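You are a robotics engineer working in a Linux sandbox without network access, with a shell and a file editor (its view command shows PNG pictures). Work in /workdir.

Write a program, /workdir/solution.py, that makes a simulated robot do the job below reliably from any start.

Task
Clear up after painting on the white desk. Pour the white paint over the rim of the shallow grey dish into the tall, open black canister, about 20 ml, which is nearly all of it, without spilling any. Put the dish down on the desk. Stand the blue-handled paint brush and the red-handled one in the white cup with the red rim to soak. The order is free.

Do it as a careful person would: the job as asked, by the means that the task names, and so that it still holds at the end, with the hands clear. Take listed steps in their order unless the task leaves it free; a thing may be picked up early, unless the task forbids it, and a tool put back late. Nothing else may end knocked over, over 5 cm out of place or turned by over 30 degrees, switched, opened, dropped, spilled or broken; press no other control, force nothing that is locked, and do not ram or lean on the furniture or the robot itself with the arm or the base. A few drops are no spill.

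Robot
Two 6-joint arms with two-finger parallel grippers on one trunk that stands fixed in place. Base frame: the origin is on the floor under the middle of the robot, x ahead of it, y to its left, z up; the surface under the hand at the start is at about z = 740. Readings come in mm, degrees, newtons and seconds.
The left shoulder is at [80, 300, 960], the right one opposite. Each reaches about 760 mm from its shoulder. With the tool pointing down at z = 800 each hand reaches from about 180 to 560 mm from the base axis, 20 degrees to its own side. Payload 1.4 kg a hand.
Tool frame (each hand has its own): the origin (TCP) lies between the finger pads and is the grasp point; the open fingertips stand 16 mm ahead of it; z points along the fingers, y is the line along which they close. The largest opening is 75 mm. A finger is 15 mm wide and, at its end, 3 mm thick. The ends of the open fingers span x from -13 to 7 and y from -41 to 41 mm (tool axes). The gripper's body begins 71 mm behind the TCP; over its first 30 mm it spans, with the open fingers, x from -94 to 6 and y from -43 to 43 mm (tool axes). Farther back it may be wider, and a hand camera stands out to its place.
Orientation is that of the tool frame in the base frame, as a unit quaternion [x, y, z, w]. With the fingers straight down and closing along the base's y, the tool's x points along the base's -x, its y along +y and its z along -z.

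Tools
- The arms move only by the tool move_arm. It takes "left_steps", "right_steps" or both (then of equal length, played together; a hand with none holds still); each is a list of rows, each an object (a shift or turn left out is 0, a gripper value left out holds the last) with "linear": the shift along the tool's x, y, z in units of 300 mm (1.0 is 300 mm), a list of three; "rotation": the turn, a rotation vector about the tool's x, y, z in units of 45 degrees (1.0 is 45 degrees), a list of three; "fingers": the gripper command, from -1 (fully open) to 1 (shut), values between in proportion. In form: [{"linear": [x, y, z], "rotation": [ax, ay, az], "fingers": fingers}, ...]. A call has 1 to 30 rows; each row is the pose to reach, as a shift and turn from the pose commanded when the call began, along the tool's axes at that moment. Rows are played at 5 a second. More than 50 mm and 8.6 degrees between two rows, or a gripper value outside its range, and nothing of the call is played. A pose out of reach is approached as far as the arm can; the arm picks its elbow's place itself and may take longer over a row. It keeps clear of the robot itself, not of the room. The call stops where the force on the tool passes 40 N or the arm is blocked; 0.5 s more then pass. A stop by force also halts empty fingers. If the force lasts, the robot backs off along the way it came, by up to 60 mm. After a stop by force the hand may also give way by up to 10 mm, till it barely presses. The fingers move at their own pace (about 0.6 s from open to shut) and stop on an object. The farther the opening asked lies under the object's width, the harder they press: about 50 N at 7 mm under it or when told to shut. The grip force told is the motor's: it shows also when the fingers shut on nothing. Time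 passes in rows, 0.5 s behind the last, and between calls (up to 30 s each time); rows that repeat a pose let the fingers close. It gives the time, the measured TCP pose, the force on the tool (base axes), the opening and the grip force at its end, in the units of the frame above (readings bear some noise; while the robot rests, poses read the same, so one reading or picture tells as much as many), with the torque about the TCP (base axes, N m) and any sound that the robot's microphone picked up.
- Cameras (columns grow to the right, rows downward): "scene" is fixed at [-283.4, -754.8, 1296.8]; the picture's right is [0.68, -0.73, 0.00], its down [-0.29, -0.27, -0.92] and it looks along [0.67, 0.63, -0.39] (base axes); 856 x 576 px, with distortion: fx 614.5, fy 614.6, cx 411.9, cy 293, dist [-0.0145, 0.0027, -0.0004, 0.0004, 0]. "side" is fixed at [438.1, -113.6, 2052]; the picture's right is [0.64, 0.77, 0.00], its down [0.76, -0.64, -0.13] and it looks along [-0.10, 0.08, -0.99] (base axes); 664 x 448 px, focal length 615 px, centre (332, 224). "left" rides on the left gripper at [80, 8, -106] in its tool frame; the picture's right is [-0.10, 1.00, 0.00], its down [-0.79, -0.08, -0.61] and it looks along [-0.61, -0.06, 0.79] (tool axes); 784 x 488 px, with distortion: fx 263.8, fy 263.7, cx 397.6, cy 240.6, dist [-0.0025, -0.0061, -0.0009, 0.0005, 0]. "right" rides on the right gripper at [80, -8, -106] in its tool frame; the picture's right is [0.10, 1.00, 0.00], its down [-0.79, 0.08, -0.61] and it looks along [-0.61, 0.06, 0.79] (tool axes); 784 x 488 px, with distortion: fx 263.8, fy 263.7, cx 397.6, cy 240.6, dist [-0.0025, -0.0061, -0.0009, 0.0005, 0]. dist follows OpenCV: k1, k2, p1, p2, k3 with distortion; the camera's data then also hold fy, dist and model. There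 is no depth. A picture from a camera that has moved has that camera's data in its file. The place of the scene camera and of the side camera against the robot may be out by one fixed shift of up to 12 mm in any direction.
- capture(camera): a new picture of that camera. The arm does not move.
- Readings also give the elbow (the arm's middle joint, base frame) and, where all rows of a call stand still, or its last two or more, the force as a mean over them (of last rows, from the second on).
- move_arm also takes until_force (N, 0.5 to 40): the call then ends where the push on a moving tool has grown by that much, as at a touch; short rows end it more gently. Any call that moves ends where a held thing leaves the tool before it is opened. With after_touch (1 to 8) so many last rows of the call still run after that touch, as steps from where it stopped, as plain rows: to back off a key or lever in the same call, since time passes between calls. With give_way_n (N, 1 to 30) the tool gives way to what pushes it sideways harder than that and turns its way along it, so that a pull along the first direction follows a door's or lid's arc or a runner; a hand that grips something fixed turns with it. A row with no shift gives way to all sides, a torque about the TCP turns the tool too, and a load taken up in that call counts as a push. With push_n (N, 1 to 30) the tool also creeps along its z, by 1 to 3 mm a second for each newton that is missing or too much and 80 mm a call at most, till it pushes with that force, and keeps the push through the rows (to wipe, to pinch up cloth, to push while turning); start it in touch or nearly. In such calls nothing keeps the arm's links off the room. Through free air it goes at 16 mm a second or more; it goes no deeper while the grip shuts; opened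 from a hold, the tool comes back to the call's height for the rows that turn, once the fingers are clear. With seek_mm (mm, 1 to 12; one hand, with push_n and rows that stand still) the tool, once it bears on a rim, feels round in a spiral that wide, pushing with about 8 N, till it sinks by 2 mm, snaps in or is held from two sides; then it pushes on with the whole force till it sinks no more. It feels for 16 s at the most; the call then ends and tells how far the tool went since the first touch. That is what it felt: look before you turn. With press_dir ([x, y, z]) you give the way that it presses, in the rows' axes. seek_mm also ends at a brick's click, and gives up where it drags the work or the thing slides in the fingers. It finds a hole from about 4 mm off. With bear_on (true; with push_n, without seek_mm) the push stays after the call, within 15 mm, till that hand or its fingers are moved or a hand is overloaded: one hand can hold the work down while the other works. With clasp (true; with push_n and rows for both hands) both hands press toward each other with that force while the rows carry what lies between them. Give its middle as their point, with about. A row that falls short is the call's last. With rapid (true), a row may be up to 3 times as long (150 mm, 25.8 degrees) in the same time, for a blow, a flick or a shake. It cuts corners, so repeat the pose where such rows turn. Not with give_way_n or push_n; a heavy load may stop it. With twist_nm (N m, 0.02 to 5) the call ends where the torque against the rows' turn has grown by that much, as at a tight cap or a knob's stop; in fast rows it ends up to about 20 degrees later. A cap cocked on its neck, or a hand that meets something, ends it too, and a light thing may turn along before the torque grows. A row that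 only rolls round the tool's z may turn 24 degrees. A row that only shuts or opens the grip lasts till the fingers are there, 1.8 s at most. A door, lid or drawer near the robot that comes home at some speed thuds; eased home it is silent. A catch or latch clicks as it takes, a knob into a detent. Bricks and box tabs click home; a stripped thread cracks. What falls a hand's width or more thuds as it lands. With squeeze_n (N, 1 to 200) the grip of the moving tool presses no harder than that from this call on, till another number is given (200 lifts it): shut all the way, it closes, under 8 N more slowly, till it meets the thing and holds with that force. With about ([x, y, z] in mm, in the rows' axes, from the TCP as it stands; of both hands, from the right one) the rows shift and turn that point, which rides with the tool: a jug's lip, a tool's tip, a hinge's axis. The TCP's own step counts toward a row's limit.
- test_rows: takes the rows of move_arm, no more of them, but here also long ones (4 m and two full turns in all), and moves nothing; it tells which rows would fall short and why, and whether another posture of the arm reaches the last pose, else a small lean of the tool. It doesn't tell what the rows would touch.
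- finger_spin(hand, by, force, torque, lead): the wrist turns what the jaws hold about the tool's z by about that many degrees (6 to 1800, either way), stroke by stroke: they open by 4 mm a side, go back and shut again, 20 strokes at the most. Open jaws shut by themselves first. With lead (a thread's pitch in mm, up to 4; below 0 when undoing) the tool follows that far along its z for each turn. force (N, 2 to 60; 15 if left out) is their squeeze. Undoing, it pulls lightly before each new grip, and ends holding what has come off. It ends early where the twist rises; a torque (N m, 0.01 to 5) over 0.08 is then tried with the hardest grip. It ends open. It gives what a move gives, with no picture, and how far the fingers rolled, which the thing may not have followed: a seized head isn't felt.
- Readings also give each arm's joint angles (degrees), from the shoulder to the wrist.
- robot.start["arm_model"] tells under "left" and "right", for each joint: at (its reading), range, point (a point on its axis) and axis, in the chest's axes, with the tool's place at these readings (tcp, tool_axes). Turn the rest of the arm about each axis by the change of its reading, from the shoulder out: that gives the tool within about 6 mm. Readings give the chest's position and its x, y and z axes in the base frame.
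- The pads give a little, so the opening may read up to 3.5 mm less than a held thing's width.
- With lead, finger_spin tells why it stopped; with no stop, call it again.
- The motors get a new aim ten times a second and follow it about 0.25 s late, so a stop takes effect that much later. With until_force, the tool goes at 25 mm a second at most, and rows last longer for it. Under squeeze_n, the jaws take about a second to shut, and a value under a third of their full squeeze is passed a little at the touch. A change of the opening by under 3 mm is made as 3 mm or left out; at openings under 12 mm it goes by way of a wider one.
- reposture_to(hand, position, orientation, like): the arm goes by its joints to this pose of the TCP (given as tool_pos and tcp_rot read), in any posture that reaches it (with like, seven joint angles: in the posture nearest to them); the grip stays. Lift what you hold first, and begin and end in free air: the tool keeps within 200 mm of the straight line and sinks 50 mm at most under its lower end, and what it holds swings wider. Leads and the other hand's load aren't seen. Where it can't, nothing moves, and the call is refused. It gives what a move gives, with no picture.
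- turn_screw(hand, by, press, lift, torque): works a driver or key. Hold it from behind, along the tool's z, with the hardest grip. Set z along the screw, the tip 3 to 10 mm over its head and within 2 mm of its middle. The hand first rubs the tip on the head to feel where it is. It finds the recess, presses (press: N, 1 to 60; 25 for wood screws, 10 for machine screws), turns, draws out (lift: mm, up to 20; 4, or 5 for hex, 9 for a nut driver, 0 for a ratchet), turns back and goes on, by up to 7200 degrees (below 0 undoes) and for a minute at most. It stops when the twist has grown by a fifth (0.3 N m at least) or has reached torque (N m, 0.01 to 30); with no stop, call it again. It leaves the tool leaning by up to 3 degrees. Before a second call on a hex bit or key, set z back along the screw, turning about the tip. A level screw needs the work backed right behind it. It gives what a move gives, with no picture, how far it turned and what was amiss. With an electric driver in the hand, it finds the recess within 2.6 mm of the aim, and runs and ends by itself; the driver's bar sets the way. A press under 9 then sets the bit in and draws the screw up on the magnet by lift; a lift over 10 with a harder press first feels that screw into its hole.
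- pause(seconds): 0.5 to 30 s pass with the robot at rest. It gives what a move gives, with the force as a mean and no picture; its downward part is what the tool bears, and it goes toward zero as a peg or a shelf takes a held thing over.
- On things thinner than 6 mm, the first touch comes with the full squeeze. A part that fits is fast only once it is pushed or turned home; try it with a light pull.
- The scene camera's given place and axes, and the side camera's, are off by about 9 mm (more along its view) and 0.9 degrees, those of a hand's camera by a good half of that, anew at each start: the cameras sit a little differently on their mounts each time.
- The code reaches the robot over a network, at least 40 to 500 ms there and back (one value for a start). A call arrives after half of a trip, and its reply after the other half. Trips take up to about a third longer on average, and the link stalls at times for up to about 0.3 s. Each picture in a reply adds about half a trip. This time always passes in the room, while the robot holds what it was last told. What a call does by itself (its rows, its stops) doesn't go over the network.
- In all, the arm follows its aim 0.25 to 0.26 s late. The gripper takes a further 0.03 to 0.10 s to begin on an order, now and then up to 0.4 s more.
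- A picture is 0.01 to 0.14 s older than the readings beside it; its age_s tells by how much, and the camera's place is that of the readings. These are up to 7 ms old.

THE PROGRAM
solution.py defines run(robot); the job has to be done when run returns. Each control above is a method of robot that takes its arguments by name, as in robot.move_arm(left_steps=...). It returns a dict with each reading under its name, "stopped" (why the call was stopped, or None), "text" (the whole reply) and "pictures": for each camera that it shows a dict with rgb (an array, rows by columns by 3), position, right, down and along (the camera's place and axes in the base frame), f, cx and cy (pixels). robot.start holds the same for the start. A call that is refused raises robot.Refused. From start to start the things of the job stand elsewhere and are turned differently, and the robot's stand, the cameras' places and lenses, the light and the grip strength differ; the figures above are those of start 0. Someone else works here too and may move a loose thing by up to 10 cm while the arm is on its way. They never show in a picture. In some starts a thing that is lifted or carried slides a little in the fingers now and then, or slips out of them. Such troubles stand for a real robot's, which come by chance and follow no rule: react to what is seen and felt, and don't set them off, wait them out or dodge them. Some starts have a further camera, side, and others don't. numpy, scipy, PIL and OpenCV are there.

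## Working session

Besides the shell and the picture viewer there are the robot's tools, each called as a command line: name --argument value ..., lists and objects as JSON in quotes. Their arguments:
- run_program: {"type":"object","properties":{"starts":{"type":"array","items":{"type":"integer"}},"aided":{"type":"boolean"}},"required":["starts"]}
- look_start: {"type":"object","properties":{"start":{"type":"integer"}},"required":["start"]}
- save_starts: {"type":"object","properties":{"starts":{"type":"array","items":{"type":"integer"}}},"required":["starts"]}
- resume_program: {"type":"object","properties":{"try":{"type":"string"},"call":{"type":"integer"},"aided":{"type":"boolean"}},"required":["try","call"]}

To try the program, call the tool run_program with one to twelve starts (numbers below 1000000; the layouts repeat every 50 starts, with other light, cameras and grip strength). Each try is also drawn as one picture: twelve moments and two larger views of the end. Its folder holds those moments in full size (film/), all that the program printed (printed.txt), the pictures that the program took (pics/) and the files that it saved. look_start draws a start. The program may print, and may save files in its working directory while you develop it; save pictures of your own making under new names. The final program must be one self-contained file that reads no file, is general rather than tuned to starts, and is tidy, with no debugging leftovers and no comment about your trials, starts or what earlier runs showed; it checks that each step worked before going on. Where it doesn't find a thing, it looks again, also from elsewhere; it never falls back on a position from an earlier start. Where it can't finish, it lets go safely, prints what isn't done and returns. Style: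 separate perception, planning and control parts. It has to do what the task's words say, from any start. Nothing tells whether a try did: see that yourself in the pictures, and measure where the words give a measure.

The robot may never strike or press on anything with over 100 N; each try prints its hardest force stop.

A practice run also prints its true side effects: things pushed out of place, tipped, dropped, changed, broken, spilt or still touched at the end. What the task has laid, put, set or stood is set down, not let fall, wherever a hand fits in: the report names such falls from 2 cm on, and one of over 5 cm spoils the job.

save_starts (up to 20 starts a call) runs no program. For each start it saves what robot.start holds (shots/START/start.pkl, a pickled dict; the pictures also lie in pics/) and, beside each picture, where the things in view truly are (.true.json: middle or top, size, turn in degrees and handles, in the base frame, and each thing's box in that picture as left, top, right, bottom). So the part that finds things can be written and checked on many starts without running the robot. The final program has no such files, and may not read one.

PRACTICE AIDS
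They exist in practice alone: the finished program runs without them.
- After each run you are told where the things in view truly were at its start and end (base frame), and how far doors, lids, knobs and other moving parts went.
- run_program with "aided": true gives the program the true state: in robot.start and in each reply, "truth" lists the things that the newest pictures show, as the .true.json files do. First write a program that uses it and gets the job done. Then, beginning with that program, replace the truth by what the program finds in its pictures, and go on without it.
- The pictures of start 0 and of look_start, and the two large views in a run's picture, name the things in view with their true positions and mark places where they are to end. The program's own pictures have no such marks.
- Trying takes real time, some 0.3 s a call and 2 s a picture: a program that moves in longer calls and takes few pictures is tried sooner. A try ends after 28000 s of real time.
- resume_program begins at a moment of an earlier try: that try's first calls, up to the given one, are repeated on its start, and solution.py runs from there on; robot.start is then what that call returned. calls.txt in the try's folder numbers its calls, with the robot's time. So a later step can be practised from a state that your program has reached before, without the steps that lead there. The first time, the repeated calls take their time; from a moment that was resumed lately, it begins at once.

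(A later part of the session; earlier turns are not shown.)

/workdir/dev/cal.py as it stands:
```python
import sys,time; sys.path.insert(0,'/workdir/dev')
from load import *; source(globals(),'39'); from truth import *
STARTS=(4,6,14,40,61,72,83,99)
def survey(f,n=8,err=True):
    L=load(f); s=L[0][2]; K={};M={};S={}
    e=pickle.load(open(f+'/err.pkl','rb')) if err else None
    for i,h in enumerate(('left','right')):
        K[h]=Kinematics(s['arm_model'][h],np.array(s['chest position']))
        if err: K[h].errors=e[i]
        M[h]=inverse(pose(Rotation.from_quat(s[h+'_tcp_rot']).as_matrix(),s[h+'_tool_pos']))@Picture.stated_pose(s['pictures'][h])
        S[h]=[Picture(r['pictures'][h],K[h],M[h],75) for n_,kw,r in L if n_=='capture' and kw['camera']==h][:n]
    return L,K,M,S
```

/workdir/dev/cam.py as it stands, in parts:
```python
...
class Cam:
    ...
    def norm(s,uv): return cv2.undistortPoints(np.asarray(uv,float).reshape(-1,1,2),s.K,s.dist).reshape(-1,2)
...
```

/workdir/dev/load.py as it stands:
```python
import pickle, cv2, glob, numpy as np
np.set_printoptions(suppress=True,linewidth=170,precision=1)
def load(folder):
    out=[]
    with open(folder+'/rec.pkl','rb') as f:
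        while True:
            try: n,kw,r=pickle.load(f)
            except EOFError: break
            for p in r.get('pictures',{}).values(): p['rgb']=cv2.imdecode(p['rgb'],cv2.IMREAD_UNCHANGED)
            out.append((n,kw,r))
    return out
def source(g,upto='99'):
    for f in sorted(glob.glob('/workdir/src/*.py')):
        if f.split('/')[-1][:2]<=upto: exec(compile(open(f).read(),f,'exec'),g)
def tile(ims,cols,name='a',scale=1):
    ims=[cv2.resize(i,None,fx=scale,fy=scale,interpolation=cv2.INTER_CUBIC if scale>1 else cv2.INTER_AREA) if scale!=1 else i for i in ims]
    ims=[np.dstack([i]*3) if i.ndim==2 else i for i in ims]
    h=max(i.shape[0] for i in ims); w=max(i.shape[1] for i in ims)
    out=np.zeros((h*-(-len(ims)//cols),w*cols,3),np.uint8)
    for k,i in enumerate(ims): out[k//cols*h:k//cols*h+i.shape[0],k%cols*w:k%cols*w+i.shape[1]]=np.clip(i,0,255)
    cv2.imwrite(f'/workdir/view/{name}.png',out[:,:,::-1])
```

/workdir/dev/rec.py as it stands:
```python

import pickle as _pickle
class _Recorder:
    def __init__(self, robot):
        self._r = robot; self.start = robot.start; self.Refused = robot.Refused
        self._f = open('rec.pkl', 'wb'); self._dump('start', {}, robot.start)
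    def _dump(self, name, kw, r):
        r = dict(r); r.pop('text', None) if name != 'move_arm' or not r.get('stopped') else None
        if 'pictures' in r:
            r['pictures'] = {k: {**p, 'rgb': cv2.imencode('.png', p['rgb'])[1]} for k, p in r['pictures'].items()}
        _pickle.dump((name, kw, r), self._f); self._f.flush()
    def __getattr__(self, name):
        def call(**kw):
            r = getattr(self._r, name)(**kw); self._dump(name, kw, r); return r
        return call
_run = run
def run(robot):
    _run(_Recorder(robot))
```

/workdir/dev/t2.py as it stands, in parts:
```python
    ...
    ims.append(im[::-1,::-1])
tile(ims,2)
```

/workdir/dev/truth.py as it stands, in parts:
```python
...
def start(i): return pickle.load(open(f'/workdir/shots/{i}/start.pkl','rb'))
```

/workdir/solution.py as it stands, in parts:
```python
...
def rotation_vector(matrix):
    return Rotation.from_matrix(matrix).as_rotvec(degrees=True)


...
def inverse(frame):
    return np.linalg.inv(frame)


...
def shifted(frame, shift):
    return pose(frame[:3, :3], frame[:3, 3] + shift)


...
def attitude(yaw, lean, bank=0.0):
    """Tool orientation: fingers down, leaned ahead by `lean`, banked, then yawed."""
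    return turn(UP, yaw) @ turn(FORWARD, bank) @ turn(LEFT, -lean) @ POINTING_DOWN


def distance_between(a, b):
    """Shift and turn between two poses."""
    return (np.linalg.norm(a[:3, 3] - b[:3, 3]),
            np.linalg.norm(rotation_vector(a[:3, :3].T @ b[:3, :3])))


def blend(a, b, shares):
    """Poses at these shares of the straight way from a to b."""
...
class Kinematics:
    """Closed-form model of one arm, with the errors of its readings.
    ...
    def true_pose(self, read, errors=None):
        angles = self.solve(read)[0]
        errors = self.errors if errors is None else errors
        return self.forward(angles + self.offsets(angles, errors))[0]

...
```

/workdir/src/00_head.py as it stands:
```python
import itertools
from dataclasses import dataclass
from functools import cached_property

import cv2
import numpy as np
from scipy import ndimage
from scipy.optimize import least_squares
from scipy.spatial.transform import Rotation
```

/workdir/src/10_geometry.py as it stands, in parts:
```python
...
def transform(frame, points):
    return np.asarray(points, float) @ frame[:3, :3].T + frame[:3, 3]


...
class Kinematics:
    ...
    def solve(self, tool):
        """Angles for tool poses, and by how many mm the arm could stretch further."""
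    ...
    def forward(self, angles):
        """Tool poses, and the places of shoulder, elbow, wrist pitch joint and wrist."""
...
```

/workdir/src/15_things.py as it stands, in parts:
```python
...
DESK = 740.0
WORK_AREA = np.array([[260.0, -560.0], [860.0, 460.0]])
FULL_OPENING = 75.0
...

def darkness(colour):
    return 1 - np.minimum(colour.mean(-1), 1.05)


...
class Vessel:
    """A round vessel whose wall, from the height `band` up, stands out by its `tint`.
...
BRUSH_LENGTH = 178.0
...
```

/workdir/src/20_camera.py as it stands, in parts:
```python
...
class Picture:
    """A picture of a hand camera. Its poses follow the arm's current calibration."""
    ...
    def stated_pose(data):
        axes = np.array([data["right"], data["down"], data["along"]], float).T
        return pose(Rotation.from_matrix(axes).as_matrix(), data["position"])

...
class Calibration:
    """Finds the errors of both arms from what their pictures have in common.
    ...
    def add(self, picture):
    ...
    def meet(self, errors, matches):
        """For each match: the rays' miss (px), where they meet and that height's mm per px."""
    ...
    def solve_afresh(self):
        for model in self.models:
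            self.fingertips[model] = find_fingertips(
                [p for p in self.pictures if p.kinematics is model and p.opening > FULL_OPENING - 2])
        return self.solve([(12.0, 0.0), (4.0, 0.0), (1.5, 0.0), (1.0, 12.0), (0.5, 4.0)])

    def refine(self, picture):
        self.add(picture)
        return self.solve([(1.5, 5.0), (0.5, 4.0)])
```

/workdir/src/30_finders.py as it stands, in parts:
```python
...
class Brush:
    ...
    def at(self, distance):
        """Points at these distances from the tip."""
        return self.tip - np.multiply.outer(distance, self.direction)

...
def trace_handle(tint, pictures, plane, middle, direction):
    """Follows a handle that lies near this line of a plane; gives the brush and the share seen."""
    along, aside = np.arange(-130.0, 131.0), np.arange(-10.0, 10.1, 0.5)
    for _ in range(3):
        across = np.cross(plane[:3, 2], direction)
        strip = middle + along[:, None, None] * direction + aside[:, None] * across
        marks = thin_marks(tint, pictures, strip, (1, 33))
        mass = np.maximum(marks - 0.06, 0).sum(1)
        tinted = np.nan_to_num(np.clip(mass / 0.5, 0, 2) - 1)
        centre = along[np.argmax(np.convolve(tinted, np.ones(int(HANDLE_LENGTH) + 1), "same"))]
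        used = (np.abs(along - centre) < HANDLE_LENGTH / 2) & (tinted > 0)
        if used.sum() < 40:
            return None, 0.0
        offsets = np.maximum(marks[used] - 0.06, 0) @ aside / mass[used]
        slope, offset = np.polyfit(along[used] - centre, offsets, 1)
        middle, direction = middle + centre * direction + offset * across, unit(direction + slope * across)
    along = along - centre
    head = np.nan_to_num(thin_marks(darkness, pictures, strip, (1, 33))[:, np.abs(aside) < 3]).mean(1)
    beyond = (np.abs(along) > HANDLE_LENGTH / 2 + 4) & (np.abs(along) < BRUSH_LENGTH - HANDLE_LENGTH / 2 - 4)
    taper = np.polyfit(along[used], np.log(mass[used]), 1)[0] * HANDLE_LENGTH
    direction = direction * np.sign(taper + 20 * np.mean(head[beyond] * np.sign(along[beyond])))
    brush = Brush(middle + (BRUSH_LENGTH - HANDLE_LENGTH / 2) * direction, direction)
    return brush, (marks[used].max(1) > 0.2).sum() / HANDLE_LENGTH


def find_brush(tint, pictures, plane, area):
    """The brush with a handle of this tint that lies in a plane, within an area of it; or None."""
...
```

View /workdir/view/a.png

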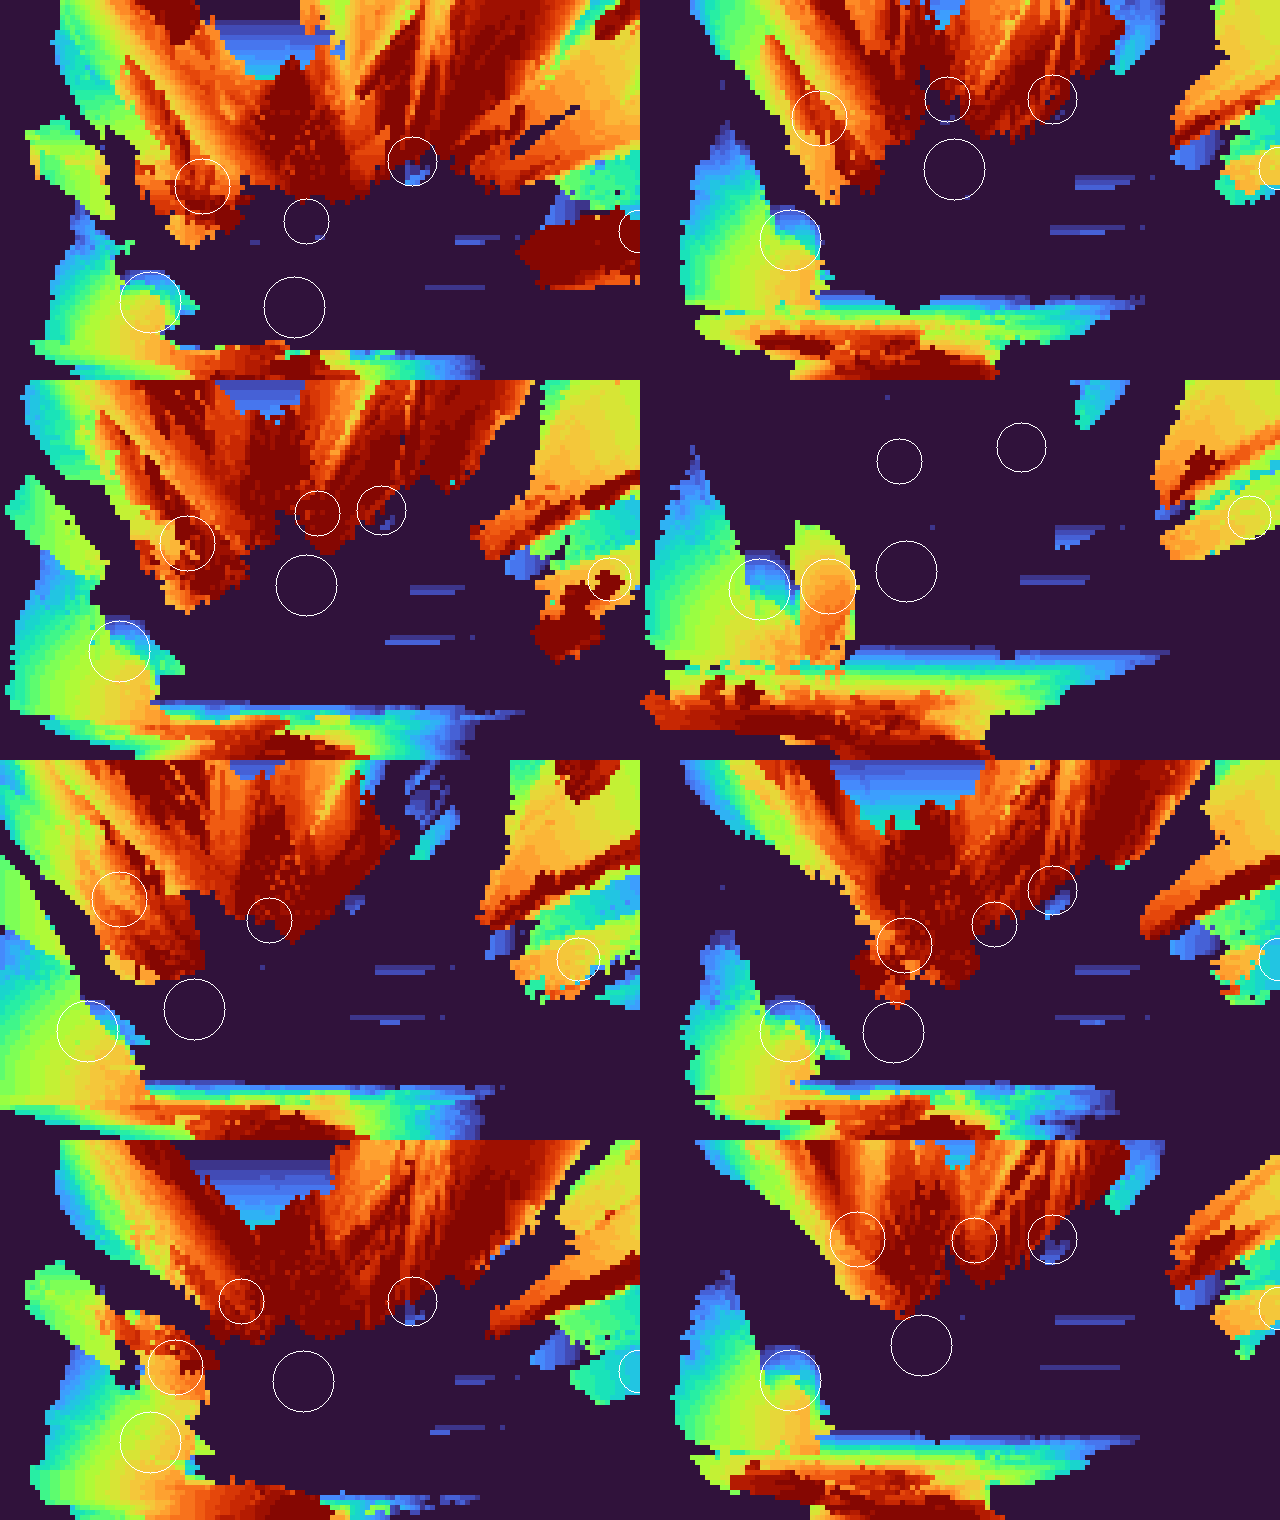

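```bash
cd /workdir/dev; sed -i "s/    g=T\['glue bottle'\]\[0\].*//" t2.py; sed -i "s/tile(ims,2)/tile(ims[:6],2)/" t2.py; python3 t2.py
```

```text
(no output)
```

View /workdir/view/a.png

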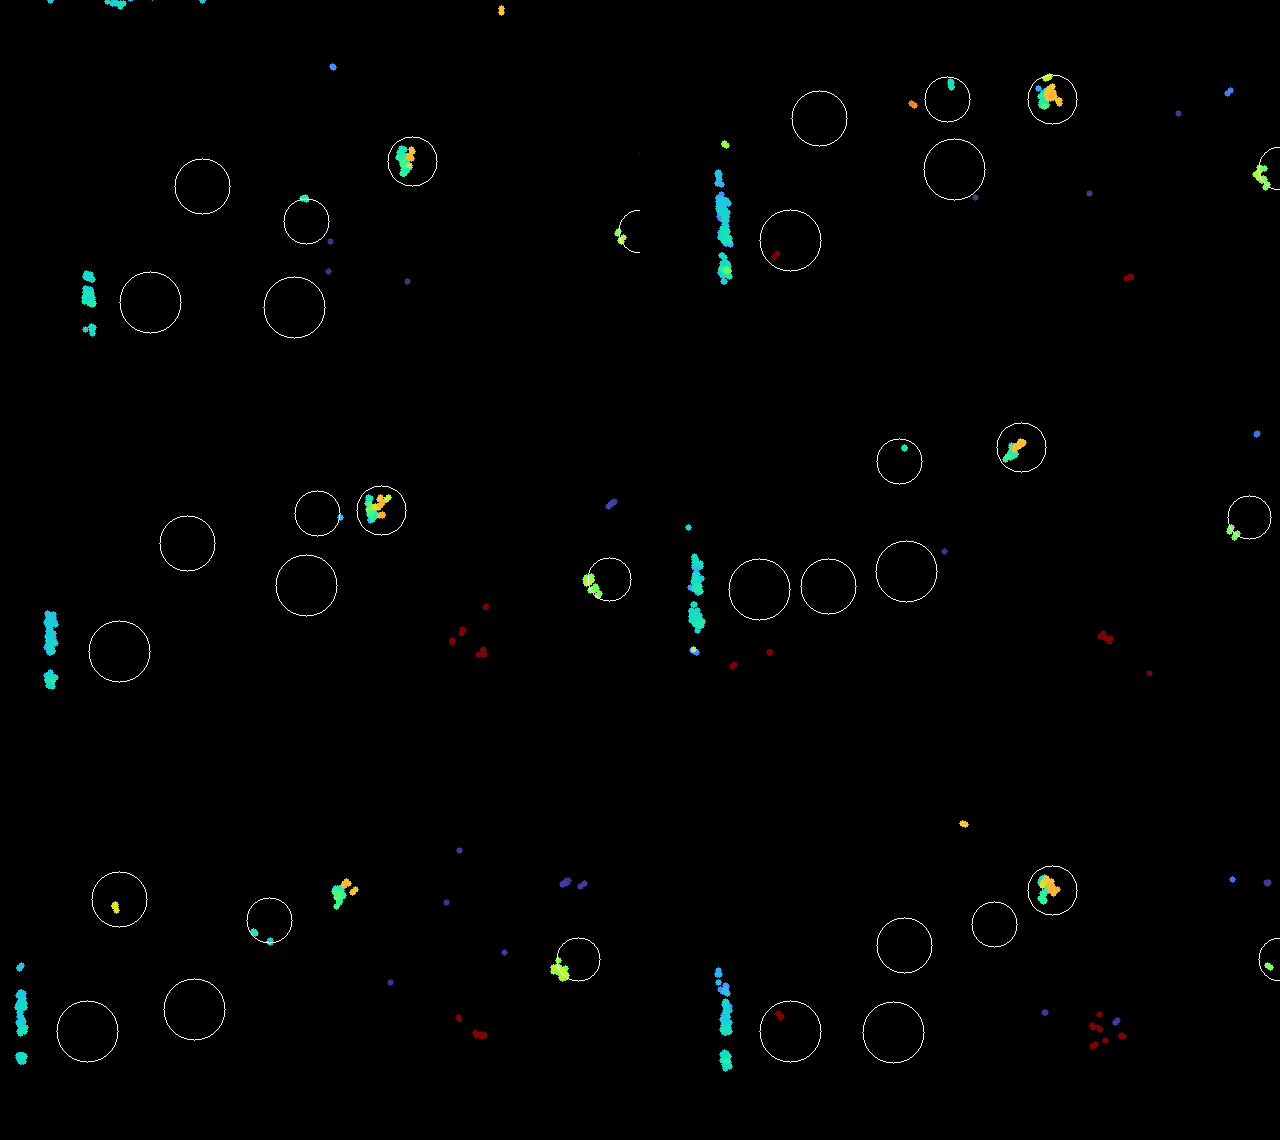

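```bash
cd /workdir
sed -i 's/^from scipy.spatial.transform import Rotation/from scipy.spatial import cKDTree\nfrom scipy.spatial.transform import Rotation/' src/00_head.py
python3 - <<'E'
s=open('src/15_things.py').read()
s=s.replace('''
BRUSH_LENGTH''','''LID = Vessel("lid", 50.0, 50.0, 22.0, 0.0, blackness, 0.2,
             tinted=((20, 0, 44),), plain=((20, 58, 66),))

BRUSH_LENGTH''',1)
s=s.replace('''def darkness(''','''def hand_spheres(opening):
    """Rows of (x, y, z, radius) that enclose a hand and its camera, but for the fingertips."""
    rows = [(x, y, -79, 23) for x in (-77, -43, -9) for y in (-28, 0, 28)]
    rows += [(-44, 0, z, 36) for z in (-115, -145, -175)]
    rows += [(10, 0, -128, 11), (32, 0, -128, 11), (54, 0, -128, 11), (88, -6, -120, 19), (88, 6, -120, 19)]
    for side in (-1, 1):
        rows += [(x, side * (opening / 2 + out), z, radius) for x, out, z, radius in
                 ((-8, 4, -12, 11), (-5, 7, -32, 13), (-28, 7, -32, 13), (-8, 11, -54, 17),
                  (-38, 11, -54, 17), (-66, 11, -60, 17))]
    return np.array(rows, float)


def darkness(''',1)
open('src/15_things.py','w').write(s)
s=open('src/20_camera.py').read()
s=s.replace('''    def refine(self, picture):''','''    def landmarks(self):
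        """The points in the room where matched rays meet well."""
        miss, points, slack = self.meet(np.array([model.errors for model in self.models]), self.matches)
        return points[(np.abs(miss) < 1.2) & (slack < 9)]

    def refine(self, picture):''')
open('src/20_camera.py','w').write(s)
s=open('src/30_finders.py').read()
s+='''
def find_clutter(landmarks):
    """Posts (x, y, radius, top) that stand for whatever else rises from the desk."""
    points = landmarks[(landmarks[:, 2] > DESK + 15) & (landmarks[:, 2] < DESK + 220)
                       & (np.abs(landmarks[:, :2] - WORK_AREA.mean(0)) < np.ptp(WORK_AREA, axis=0) * 0.65).all(1)]
    for reach, least in ((8, 2), (30, 9)):
        if len(points):
            points = points[cKDTree(points).query_ball_point(points, reach, return_length=True) >= least]
    posts = np.zeros((0, 4))
    for x, y, z in points[np.argsort(-points[:, 2])]:
        if not (np.hypot(posts[:, 0] - x, posts[:, 1] - y) < 14).any():
            posts = np.vstack([posts, (x, y, 26.0, z + 36)])
    return posts


'''
open('src/30_finders.py','w').write(s)
E
cat > src/60_control.py <<'E'
# ======================================================================================
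# Control
# ======================================================================================

class Trouble(Exception):
    """A step didn't work as planned."""


BRISK = (36.0, 7.0)      # top speeds, in mm and degrees a row
STEADY = (16.0, 3.5)
GENTLE = (7.0, 2.0)


class Arm:
    """One arm with its camera. Poses that go in and come out are true ones, not readings."""

    def __init__(self, robot, side):
        self.robot, self.side = robot, side
        self.outward = 1.0 if side == "left" else -1.0
        self.reading = robot.start
        self.kinematics = Kinematics(robot.start["arm_model"][side], np.array(robot.start["chest position"]))
        self.mount = inverse(self.read_pose) @ Picture.stated_pose(robot.start["pictures"][side])
        self.aim = self.read_pose

    @property
    def read_pose(self):
        return pose(Rotation.from_quat(self.reading[self.side + "_tcp_rot"]).as_matrix(),
                    self.reading[self.side + "_tool_pos"])

    @property
    def pose(self):
        return self.kinematics.true_pose(self.read_pose)

    @property
    def opening(self):
        return self.reading[self.side + "_width"]

    def play(self, aims, opening=None, **options):
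        """Plays one call of rows through these read poses; tells why it stopped, or None."""
        fingers = {} if opening is None else {"fingers": 1 - 2 * opening / FULL_OPENING}
        rows = [{"linear": (step[:3, 3] / 300).tolist(), "rotation": (rotation_vector(step[:3, :3]) / 45).tolist(),
                 **fingers} for step in inverse(self.aim) @ np.array(aims)]
        self.reading = self.robot.move_arm(**{self.side + "_steps": rows}, **options)
        self.aim = self.read_pose if self.reading["stopped"] else aims[-1]
        return self.reading["stopped"]

    def glide(self, aims, pace, **options):
        """Goes through read poses, easing in and out; tells why it stopped, or None."""
        aims = [self.aim, *aims]
        costs = [max(np.divide(distance_between(a, b), pace)) for a, b in zip(aims[:-1], aims[1:])]
        progress = np.r_[0, np.cumsum(np.maximum(costs, 1e-6))]
        calls = int(np.ceil(progress[-1] / 19))
        count = int(np.ceil(1.5 * progress[-1] / calls))
        shares = np.arange(1, count + 1) / count
        shares -= 0.5 * np.sin(2 * np.pi * shares) / (2 * np.pi)
        for call in range(calls):
            places = np.interp((call + shares) / calls * progress[-1], progress, np.arange(len(aims)))
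            legs = np.minimum(places.astype(int), len(aims) - 2)
            rows = [blend(aims[leg], aims[leg + 1], [place - leg])[0] for leg, place in zip(legs, places)]
            stopped = self.play(rows + rows[-1:], **options)
            if stopped:
                return stopped
        return None

    def follow(self, path, pace=BRISK, **options):
        """Follows a path through free air."""
        stopped = self.glide(self.kinematics.read_pose(np.array(path)), pace, **options)
        if stopped:
            raise Trouble(f"the {self.side} arm was stopped ({stopped})")

    def step_to(self, goal, pace=GENTLE, **options):
        """Makes a short move that keeps the aim's present lead over the lagging arm."""
        lead = inverse(self.read_pose) @ self.aim
        return self.glide([self.kinematics.read_pose(goal) @ lead], pace, **options)

    def settle(self, goal, tolerance=1.2, tries=3):
        """Takes up what friction leaves between the hand and its goal."""
        for _ in range(tries):
            shift, angle = distance_between(self.pose, goal)
            if (shift < tolerance and angle < tolerance) or self.step_to(goal):
                return

    def set_fingers(self, opening, **options):
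        self.play([self.aim] * 3, opening, **options)

    def look(self):
        data = self.robot.capture(camera=self.side)["pictures"][self.side]
        return Picture(data, self.kinematics, self.mount, self.opening)


E
cat > dev/build.sh <<'E'
#!/bin/bash
# build.sh [probe.py] : sources (+probe) + recorder ; build.sh final : sources only
cd /workdir
if [ "$1" = final ]; then cat src/*.py > solution.py; else cat src/*.py $@ dev/rec.py > solution.py; fi
python3 -m py_compile solution.py && wc -l solution.py
E
chmod +x dev/build.sh
cat > dev/p4.py <<'E'

np.set_printoptions(suppress=True,linewidth=170,precision=1)
SURVEY=[(380,300,1010,0,15,0),(400,170,1010,-20,15,0),(390,50,1000,15,22,0),(470,80,1000,-25,20,25),(470,60,1000,-25,45,0),(400,50,1000,-75,22,0),(450,120,1000,-25,20,-25),(330,100,1000,-30,25,0)]
def P(s,x,y,z,yaw,lean,bank): return pose(attitude(s*yaw,lean,s*bank),[x,s*y,z])
def start_up(robot):
    L,R=Arm(robot,'left'),Arm(robot,'right'); C=Calibration([L.kinematics,R.kinematics],[L.mount,R.mount])
    for a in(L,R): a.follow([shifted(a.pose,[0,0,90])])
    for a in(L,R):
        for p in SURVEY: a.follow([P(a.outward,*p)]); C.add(a.look())
        a.follow([P(a.outward,*SURVEY[0])])
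    C.solve_afresh()
    return L,R,C
E
cat > dev/p5.py <<'E'
def run(robot):
    L,R,C=start_up(robot); pics=list(C.pictures)
    b=find_brush(blueness,pics,pose(position=[0,0,743.7]),WORK_AREA); spot=b.at(178)+[-20,50,0]; spot[2]=740
    print(spot)
    L.follow([P(1,360,60,930,-90,40,0)])
    for yaw,lean,bank in ((30,0,0),(30,22,0),(30,40,0),(100,-25,0),(100,0,-15)):
        T=pose(attitude(yaw,lean,bank),spot)
        R.follow([shifted(R.pose,[0,0,30]),shifted(T,[0,0,80])],opening=0); C.refine(R.look())
        R.follow([shifted(T,[0,0,30])]); R.settle(shifted(T,[0,0,30]))
        o=[]
        for z in range(24,-4,-3):
            R.glide([R.kinematics.read_pose(shifted(T,[0,0,z]))],GENTLE)
            o.append((z,round(float(R.pose[2,3]-740),1),round(R.reading['right_force'][2])))
        print(yaw,lean,bank,o,R.pose[2,:3].round(2)*100); L.look(); R.look()
    R.follow([shifted(R.pose,[0,0,100])])
E
dev/build.sh dev/p4.py dev/p5.py
```

```text
841 solution.py
```

run_program --starts '[4,22]'

```text
start 4: the program ran to its end; ended at 206 s after 131 calls; force stops 0; side effects: none; picture: runs/007_start4/film.png
truly, at the start (base frame, mm): mixing dish middle [373.0, -11.0, 748.0], turned 152.0 degrees; canister middle [566.0, 136.0, 820.0], turned 11.0 degrees; white hobby desk top [460.0, -50.0, 740.0], turned -180.0 degrees; paint brush middle [401.0, -269.0, 743.0], turned 180.0 degrees; rinsing cup middle [511.0, -29.0, 783.0], turned -42.0 degrees; paint brush middle [481.0, -289.0, 743.0], turned -180.0 degrees; paper sheet middle [404.0, 411.0, 862.0], its own corners [[586.0, 424.0, 862.0], [332.0, 577.0, 861.0], [223.0, 397.0, 860.0], [477.0, 245.0, 851.0]], 100% lying open; shoe box lid middle [454.0, 424.0, 861.0], turned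 to -0.0 degrees (shut 0.0, open 125.0); canister lid middle [380.0, 220.0, 751.0], turned -180.0 degrees; shoe box middle [454.0, 424.0, 799.0], turned 180.0 degrees; glue cap middle [606.0, -200.0, 928.0], turned -162.0 degrees; bag clip middle [537.0, -440.0, 749.0], turned 165.0 degrees; glue bottle middle [606.0, -200.0, 826.0], turned -162.0 degrees; bag clip jaw middle [535.0, -452.0, 749.0], turned to -0.0 degrees (shut 0.0, open 32.0); paper note middle [614.0, -387.0, 741.0], its own corners [[657.0, -342.0, 740.0], [558.0, -359.0, 740.0], [571.0, -433.0, 740.0], [670.0, -415.0, 740.0]], 100% lying open; soda bottle middle [495.0, -565.0, 852.0], turned -165.0 degrees
truly, at the end (base frame, mm): mixing dish middle [373.0, -11.0, 748.0], turned 152.0 degrees; canister middle [566.0, 136.0, 820.0], turned 11.0 degrees; white hobby desk top [460.0, -50.0, 740.0], turned -180.0 degrees; paint brush middle [401.0, -269.0, 743.0], turned 180.0 degrees; rinsing cup middle [511.0, -29.0, 783.0], turned -42.0 degrees; paint brush middle [481.0, -289.0, 743.0], turned -180.0 degrees; canister lid middle [380.0, 220.0, 751.0], turned -180.0 degrees; glue cap middle [606.0, -200.0, 928.0], turned -162.0 degrees; paper sheet middle [404.0, 411.0, 862.0], its own corners [[586.0, 424.0, 862.0], [332.0, 577.0, 861.0], [223.0, 397.0, 860.0], [477.0, 245.0, 851.0]], 100% lying open; glue bottle middle [606.0, -200.0, 826.0], turned -162.0 degrees; shoe box lid middle [454.0, 424.0, 861.0], turned to -0.0 degrees (shut 0.0, open 125.0); shoe box middle [454.0, 424.0, 799.0], turned 180.0 degrees; bag clip middle [537.0, -440.0, 749.0], turned 165.0 degrees; bag clip jaw middle [535.0, -452.0, 749.0], turned to -0.0 degrees (shut 0.0, open 32.0); lid middle [495.0, -565.0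, 959.0], turned -165.0 degrees
truly, parts that move: shoe box lid turns from 0 (shut) to 125 (open) degrees: -0 at the start, -0 to -0 on the way, -0 at the end; bag clip jaw turns from 0 (shut) to 32 (open) degrees: -0 at the start, -0 to -0 on the way, -0 at the end
[ 381.5 -134.   740. ]
30 0 0 [(24, 26.8, 1), (21, 25.0, 3), (18, 22.1, 2), (15, 19.6, 2), (12, 15.4, 2), (9, 14.9, 3), (6, 14.7, 6), (3, 14.4, 6), (0, 13.9, 8), (-3, 13.7, 10)] [  -1.   -0. -100.]
30 22 0 [(24, 25.4, 1), (21, 23.8, 4), (18, 20.6, 1), (15, 17.6, 2), (12, 16.9, 6), (9, 16.6, 7), (6, 16.3, 10), (3, 16.0, 13), (0, 15.4, 16), (-3, 15.0, 18)] [-38.  -0. -93.]
30 40 0 [(24, 23.9, 3), (21, 20.7, 2), (18, 19.3, 3), (15, 16.6, 3), (12, 15.8, 8), (9, 15.5, 13), (6, 15.1, 18), (3, 14.7, 23), (0, 14.3, 26), (-3, 13.8, 32)] [-66.  -0. -75.]
100 -25 0 [(24, 157.3, 1), (21, 157.5, 1), (18, 155.8, 0), (15, 152.1, 0), (12, 149.8, -1), (9, 148.0, -1), (6, 146.8, 0), (3, 145.0, -1), (0, 143.5, 0), (-3, 142.3, 0)] [-47. -10. -88.]
100 0 -15 [(24, 184.8, 1), (21, 182.3, 1), (18, 180.6, 1), (15, 178.2, 0), (12, 176.6, -1), (9, 174.8, -1), (6, 172.3, 0), (3, 170.4, -1), (0, 169.2, -2), (-3, 168.6, -1)] [-80.  35. -49.]

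start 22: the program ran to its end; ended at 191 s after 124 calls; force stops 0; side effects: none; picture: runs/007_start22/film.png
truly, at the start (base frame, mm): mixing dish middle [428.0, 55.0, 748.0], turned -166.0 degrees; canister middle [568.0, 37.0, 820.0], turned 104.0 degrees; white hobby desk top [510.0, -50.0, 740.0], turned -180.0 degrees; paint brush middle [451.0, -269.0, 743.0], turned 180.0 degrees; rinsing cup middle [601.0, -107.0, 783.0], turned 99.0 degrees; paint brush middle [531.0, -289.0, 743.0], turned -180.0 degrees; paper sheet middle [450.0, 408.0, 862.0], its own corners [[631.0, 425.0, 862.0], [374.0, 573.0, 861.0], [269.0, 391.0, 859.0], [526.0, 244.0, 851.0]], 100% lying open; canister lid middle [430.0, 220.0, 751.0], turned -180.0 degrees; shoe box lid middle [504.0, 424.0, 861.0], turned to -0.0 degrees (shut 0.0, open 125.0); shoe box middle [504.0, 424.0, 799.0], turned -180.0 degrees; bag clip middle [587.0, -440.0, 749.0], turned 165.0 degrees; bag clip jaw middle [585.0, -452.0, 749.0], turned to -0.0 degrees (shut 0.0, open 32.0); glue cap middle [656.0, -200.0, 928.0], turned -162.0 degrees; glue bottle middle [656.0, -200.0, 826.0], turned -162.0 degrees; soda bottle middle [545.0, -565.0, 852.0], turned -165.0 degrees; lid middle [545.0, -565.0, 959.0], turned -165.0 degrees
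truly, at the end (base frame, mm): mixing dish middle [428.0, 55.0, 748.0], turned -166.0 degrees; canister middle [568.0, 37.0, 820.0], turned 104.0 degrees; white hobby desk top [510.0, -50.0, 740.0], turned -180.0 degrees; paint brush middle [451.0, -269.0, 743.0], turned 180.0 degrees; rinsing cup middle [601.0, -107.0, 783.0], turned 99.0 degrees; paint brush middle [531.0, -289.0, 743.0], turned -180.0 degrees; glue bottle middle [656.0, -200.0, 826.0], turned -162.0 degrees; canister lid middle [430.0, 220.0, 751.0], turned -180.0 degrees; glue cap middle [656.0, -200.0, 928.0], turned -162.0 degrees; bag clip middle [587.0, -440.0, 749.0], turned 165.0 degrees; paper note middle [664.0, -387.0, 741.0], its own corners [[707.0, -342.0, 740.0], [608.0, -359.0, 740.0], [621.0, -433.0, 740.0], [720.0, -415.0, 740.0]], 100% lying open; paper sheet middle [450.0, 408.0, 862.0], its own corners [[631.0, 425.0, 862.0], [374.0, 573.0, 861.0], [269.0, 391.0, 859.0], [526.0, 244.0, 851.0]], 100% lying open; bag clip jaw middle [585.0, -452.0, 749.0], turned to -0.0 degrees (shut 0.0, open 32.0); shoe box lid middle [504.0, 424.0, 861.0], turned to -0.0 degrees (shut 0.0, open 125.0); shoe box middle [504.0, 424.0, 799.0], turned -180.0 degrees; filler bottle middle [814.0, -313.0, 767.0], turned -62.0 degrees
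truly, parts that move: shoe box lid turns from 0 (shut) to 125 (open) degrees: -0 at the start, -0 to -0 on the way, -0 at the end; bag clip jaw turns from 0 (shut) to 32 (open) degrees: -0 at the start, -0 to -0 on the way, -0 at the end
[ 431.6 -137.1  740. ]
30 0 0 [(24, 26.9, 0), (21, 26.4, 1), (18, 23.7, 2), (15, 21.0, 2), (12, 17.7, 1), (9, 14.5, 2), (6, 13.8, 3), (3, 13.7, 4), (0, 13.6, 5), (-3, 13.4, 6)] [  -1.   -0. -100.]
30 22 0 [(24, 27.4, 2), (21, 25.6, 2), (18, 22.0, 2), (15, 19.8, 3), (12, 15.8, 1), (9, 15.5, 3), (6, 15.4, 6), (3, 15.4, 8), (0, 15.2, 11), (-3, 15.1, 12)] [-38.   0. -92.]
30 40 0 [(24, 25.7, 2), (21, 22.9, 3), (18, 20.6, 3), (15, 17.5, 2), (12, 15.3, 3), (9, 15.1, 5), (6, 14.9, 10), (3, 14.6, 14), (0, 14.3, 18), (-3, 14.2, 20)] [-65.  -0. -76.]
100 -25 0 [(24, 21.5, -1), (21, 21.4, 0), (18, 20.5, 1), (15, 18.9, 2), (12, 15.9, 1), (9, 14.9, 4), (6, 14.6, 4), (3, 14.5, 4), (0, 14.2, 6), (-3, 14.0, 7)] [ 40.  -3. -92.]
100 0 -15 [(24, 25.7, 1), (21, 24.7, 2), (18, 21.1, 2), (15, 17.8, 2), (12, 15.3, 2), (9, 13.4, 3), (6, 13.0, 8), (3, 13.0, 6), (0, 12.9, 8), (-3, 12.7, 11)] [ -3. -30. -95.]
```

```bash
cd /workdir; sed -i "s/r = dict(r); r.pop.*/r = dict(r)/" dev/rec.py; sed -n '88,104p' runs/007_start4/calls.txt | cut -c1-250; cd dev; python3 - <<'E'
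from load import *
L=load('/workdir/runs/007_start4')
for i,(n,kw,r) in enumerate(L):
    if 92<=i<=104 and n=='move_arm': print(i,len(kw.get('right_steps',[])),r['right_tool_pos'],r['right_joint angles'],r['stopped'],r['time'])
print(r.keys())
E
```

```text
88 115.6 s capture
89 115.8 s capture
90 120.1 s move_arm
91 120.2 s capture
92 122.0 s move_arm
93 123.0 s move_arm
94 124.2 s move_arm
95 125.3 s move_arm
96 130.5 s move_arm
97 135.7 s move_arm
98 136.7 s move_arm
99 137.7 s move_arm
100 138.8 s move_arm
101 139.8 s move_arm
102 140.8 s move_arm
103 141.8 s move_arm
104 142.8 s move_arm
92 4 [370.8, -120.5, 814.3] [41.9, 34.4, 0.0, 102.2, 42.8, 105.6, -43.2] None 122.0
93 16 [370.7, -120.5, 814.4] [41.9, 34.4, 0.0, 102.2, 42.8, 105.6, -43.2] None 123.0
94 16 [370.7, -120.4, 814.4] [41.9, 34.4, 0.0, 102.2, 42.8, 105.6, -43.2] None 124.2
95 16 [370.7, -120.4, 814.4] [41.9, 34.4, 0.0, 102.2, 42.8, 105.6, -43.2] None 125.3
96 23 [354.6, -142.3, 859.1] [35.7, 13.0, 0.0, 119.5, 31.0, 97.4, -31.0] None 130.5
97 23 [336.1, -163.1, 907.3] [28.8, -10.0, 0.0, 134.4, 22.0, 90.3, -16.0] None 135.7
98 2 [337.3, -162.0, 907.7] [28.9, -9.9, 0.0, 134.5, 21.3, 90.3, -15.9] None 136.7
99 2 [338.3, -161.3, 906.0] [28.9, -9.5, 0.0, 134.6, 20.9, 90.3, -15.9] None 137.7
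100 2 [339.0, -160.0, 902.3] [29.0, -8.7, 0.0, 134.6, 20.4, 90.4, -15.7] None 138.8
101 2 [339.1, -158.9, 899.9] [29.1, -8.0, 0.0, 134.6, 20.0, 90.4, -15.5] None 139.8
102 2 [341.6, -157.2, 898.2] [29.2, -7.2, 0.0, 134.3, 19.4, 90.4, -15.4] None 140.8
103 2 [343.8, -155.5, 897.1] [29.3, -6.5, 0.0, 134.1, 19.0, 90.4, -15.3] None 141.8
104 2 [344.7, -153.9, 895.3] [29.4, -5.9, 0.0, 133.9, 18.6, 90.4, -15.2] None 142.8
dict_keys(['stopped', 'time', 'left_tool_pos', 'left_tcp_rot', 'left_force', 'left_ft_torque', 'left_width', 'left_finger_force', 'left_joint angles', 'left_elbow', 'right_tool_pos', 'right_tcp_rot', 'right_force', 'right_ft_torque', 'right_width', 'right_finger_force', 'right_joint angles', 'right_elbow', 'right hand out of reach, approached as far as the arm can', "right joints allow a turn about the tool's z of", 'chest position', 'chest axes', 'pictures'])
```

View /workdir/runs/007_start4/film.png

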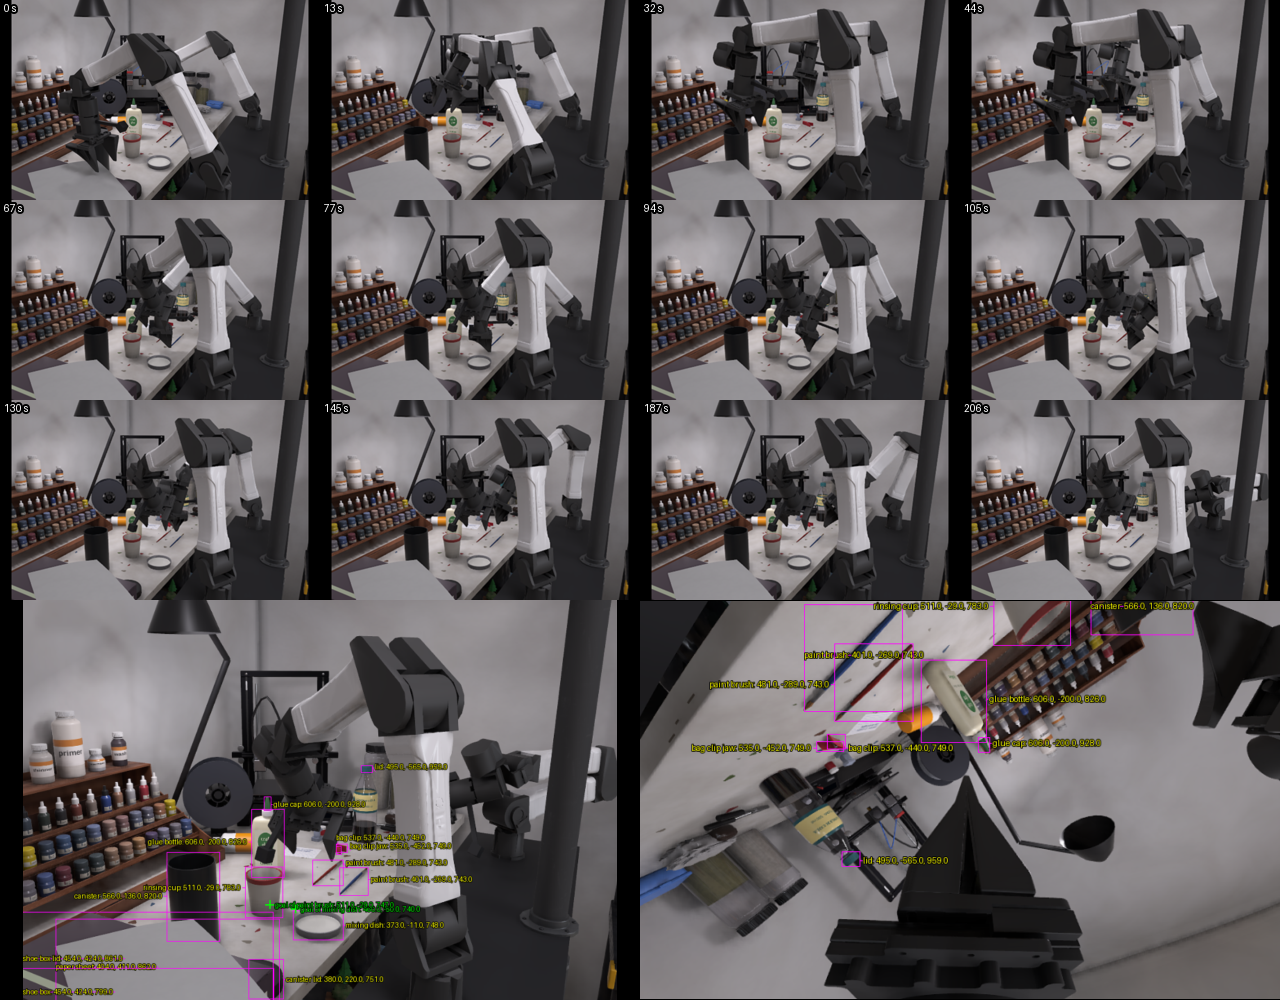

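```bash
cd /workdir/dev; python3 - <<'E'
from load import *
L=load('/workdir/runs/007_start4'); base=set(L[1][2])
for i,(n,kw,r) in enumerate(L):
    if n=='move_arm' and set(r)-base and (i<100): print(i,{k:r[k] for k in set(r)-base})
for i in (87,90,92,93): print(i,L[i][2]['left_tool_pos'],L[i][2]['right_tool_pos'],L[i][2]['right_tcp_rot'])
from cal import *
s=L[0][2]; K={h:Kinematics(s['arm_model'][h],np.array(s['chest position'])) for h in('left','right')}
for st in (4,22):
  L=load(f'/workdir/runs/007_start{st}')
  for i in range(60,len(L),3):
    r=L[i][2]
    if 'left_tool_pos' not in r: continue
    S=[]
    for h in K:
        T=pose(Rotation.from_quat(r[h+'_tcp_rot']).as_matrix(),r[h+'_tool_pos']); sp=hand_spheres(r[h+'_width']); J=K[h].forward(K[h].solve(T)[0])[1]
        S.append(np.vstack([np.c_[transform(T,sp[:,:3]),sp[:,3]],np.r_[J[2],42]]))
    print(i,round((np.linalg.norm(S[0][:,None,:3]-S[1][None,:,:3],axis=2)-S[0][:,None,3]-S[1][None,:,3]).min()),end='; ')
  print()
E
```

```text
2 {"right joints allow a turn about the tool's z of": [120.0, -120.0]}
20 {"right joints allow a turn about the tool's z of": [120.0, -120.0]}
22 {"right joints allow a turn about the tool's z of": [120.0, -120.0]}
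24 {"right joints allow a turn about the tool's z of": [60.0, -180.0]}
26 {"right joints allow a turn about the tool's z of": [110.0, -120.0]}
28 {"right joints allow a turn about the tool's z of": [110.0, -120.0]}
30 {"right joints allow a turn about the tool's z of": [160.0, -80.0]}
32 {"right joints allow a turn about the tool's z of": [120.0, -120.0]}
34 {"right joints allow a turn about the tool's z of": [110.0, -130.0]}
36 {"right joints allow a turn about the tool's z of": [120.0, -120.0]}
38 {"right joints allow a turn about the tool's z of": [120.0, -120.0]}
40 {"right joints allow a turn about the tool's z of": [120.0, -120.0]}
41 {"right joints allow a turn about the tool's z of": [120.0, -120.0]}
42 {"right joints allow a turn about the tool's z of": [120.0, -120.0]}
43 {"right joints allow a turn about the tool's z of": [120.0, -120.0]}
44 {"right joints allow a turn about the tool's z of": [120.0, -120.0]}
45 {"right joints allow a turn about the tool's z of": [120.0, -120.0]}
46 {"right joints allow a turn about the tool's z of": [120.0, -120.0]}
47 {"right joints allow a turn about the tool's z of": [120.0, -120.0]}
48 {"right joints allow a turn about the tool's z of": [120.0, -120.0]}
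49 {"right joints allow a turn about the tool's z of": [120.0, -120.0]}
50 {"right joints allow a turn about the tool's z of": [120.0, -120.0]}
51 {"right joints allow a turn about the tool's z of": [120.0, -120.0]}
52 {"right joints allow a turn about the tool's z of": [120.0, -120.0]}
53 {"right joints allow a turn about the tool's z of": [120.0, -120.0]}
56 {"right joints allow a turn about the tool's z of": [120.0, -120.0]}
58 {"right joints allow a turn about the tool's z of": [120.0, -120.0]}
59 {"right joints allow a turn about the tool's z of": [120.0, -120.0]}
60 {"right joints allow a turn about the tool's z of": [120.0, -120.0]}
61 {"right joints allow a turn about the tool's z of": [120.0, -120.0]}
62 {"right joints allow a turn about the tool's z of": [120.0, -120.0]}
63 {"right joints allow a turn about the tool's z of": [120.0, -120.0]}
64 {"right joints allow a turn about the tool's z of": [120.0, -120.0]}
65 {"right joints allow a turn about the tool's z of": [120.0, -120.0]}
66 {"right joints allow a turn about the tool's z of": [120.0, -120.0]}
67 {"right joints allow a turn about the tool's z of": [120.0, -120.0]}
68 {"right joints allow a turn about the tool's z of": [120.0, -120.0]}
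69 {"right joints allow a turn about the tool's z of": [120.0, -120.0]}
72 {"right joints allow a turn about the tool's z of": [120.0, -120.0]}
74 {"right joints allow a turn about the tool's z of": [120.0, -120.0]}
75 {"right joints allow a turn about the tool's z of": [120.0, -120.0]}
76 {"right joints allow a turn about the tool's z of": [120.0, -120.0]}
77 {"right joints allow a turn about the tool's z of": [120.0, -120.0]}
78 {"right joints allow a turn about the tool's z of": [120.0, -120.0]}
79 {"right joints allow a turn about the tool's z of": [120.0, -120.0]}
80 {"right joints allow a turn about the tool's z of": [120.0, -120.0]}
81 {"right joints allow a turn about the tool's z of": [120.0, -120.0]}
82 {"right joints allow a turn about the tool's z of": [120.0, -120.0]}
83 {"right joints allow a turn about the tool's z of": [120.0, -120.0]}
84 {"right joints allow a turn about the tool's z of": [120.0, -120.0]}
85 {"right joints allow a turn about the tool's z of": [120.0, -120.0]}
86 {"right joints allow a turn about the tool's z of": [120.0, -120.0]}
87 {"right joints allow a turn about the tool's z of": [120.0, -120.0]}
90 {'right hand out of reach, approached as far as the arm can': 'row 18 (row 18: the arm would meet the other arm; short by 1.0 mm and 4.0 degrees)', "right joints allow a turn about the tool's z of": [170.0, 0.0]}
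92 {'right hand out of reach, approached as far as the arm can': 'row 1 (row 1: the arm would meet the other arm; short by 7.0 mm and 0.0 degrees)', "right joints allow a turn about the tool's z of": [170.0, 0.0]}
93 {'right hand out of reach, approached as far as the arm can': 'row 2 (row 2: the arm would meet the other arm; short by 3.0 mm and 1.0 degrees)', "right joints allow a turn about the tool's z of": [170.0, 0.0]}
94 {'right hand out of reach, approached as far as the arm can': 'row 3 (row 3: the arm would meet the other arm; short by 5.0 mm and 2.0 degrees)', "right joints allow a turn about the tool's z of": [170.0, 0.0]}
95 {'right hand out of reach, approached as far as the arm can': 'row 2 (row 2: the arm would meet the other arm; short by 3.0 mm and 1.0 degrees)', "right joints allow a turn about the tool's z of": [170.0, 0.0]}
96 {"right joints allow a turn about the tool's z of": [160.0, -90.0]}
97 {"right joints allow a turn about the tool's z of": [140.0, -100.0]}
98 {"right joints allow a turn about the tool's z of": [140.0, -100.0]}
99 {"right joints allow a turn about the tool's z of": [140.0, -100.0]}
87 [344.5, 52.1, 946.4] [373.5, -124.0, 768.5] [-0.228, 0.891, 0.087, 0.382]
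90 [344.5, 52.1, 946.4] [371.2, -121.5, 819.6] [-0.668, 0.731, -0.135, 0.006]
92 [344.5, 52.0, 946.4] [370.8, -120.5, 814.3] [-0.67, 0.73, -0.136, 0.003]
93 [344.5, 52.0, 946.4] [370.7, -120.5, 814.4] [-0.67, 0.73, -0.136, 0.003]
60 126; 63 130; 66 131; 69 131; 72 125; 75 139; 78 141; 81 143; 84 144; 87 145; 90 33; 93 31; 96 89; 99 119; 102 118; 105 115; 111 208; 114 91; 117 114; 120 202; 123 197; 126 192; 
60 152; 63 153; 66 153; 69 153; 72 142; 75 155; 78 159; 81 161; 84 162; 90 30; 93 28; 96 33; 99 33; 102 33; 108 107; 111 106; 114 110; 117 112; 120 111; 
```

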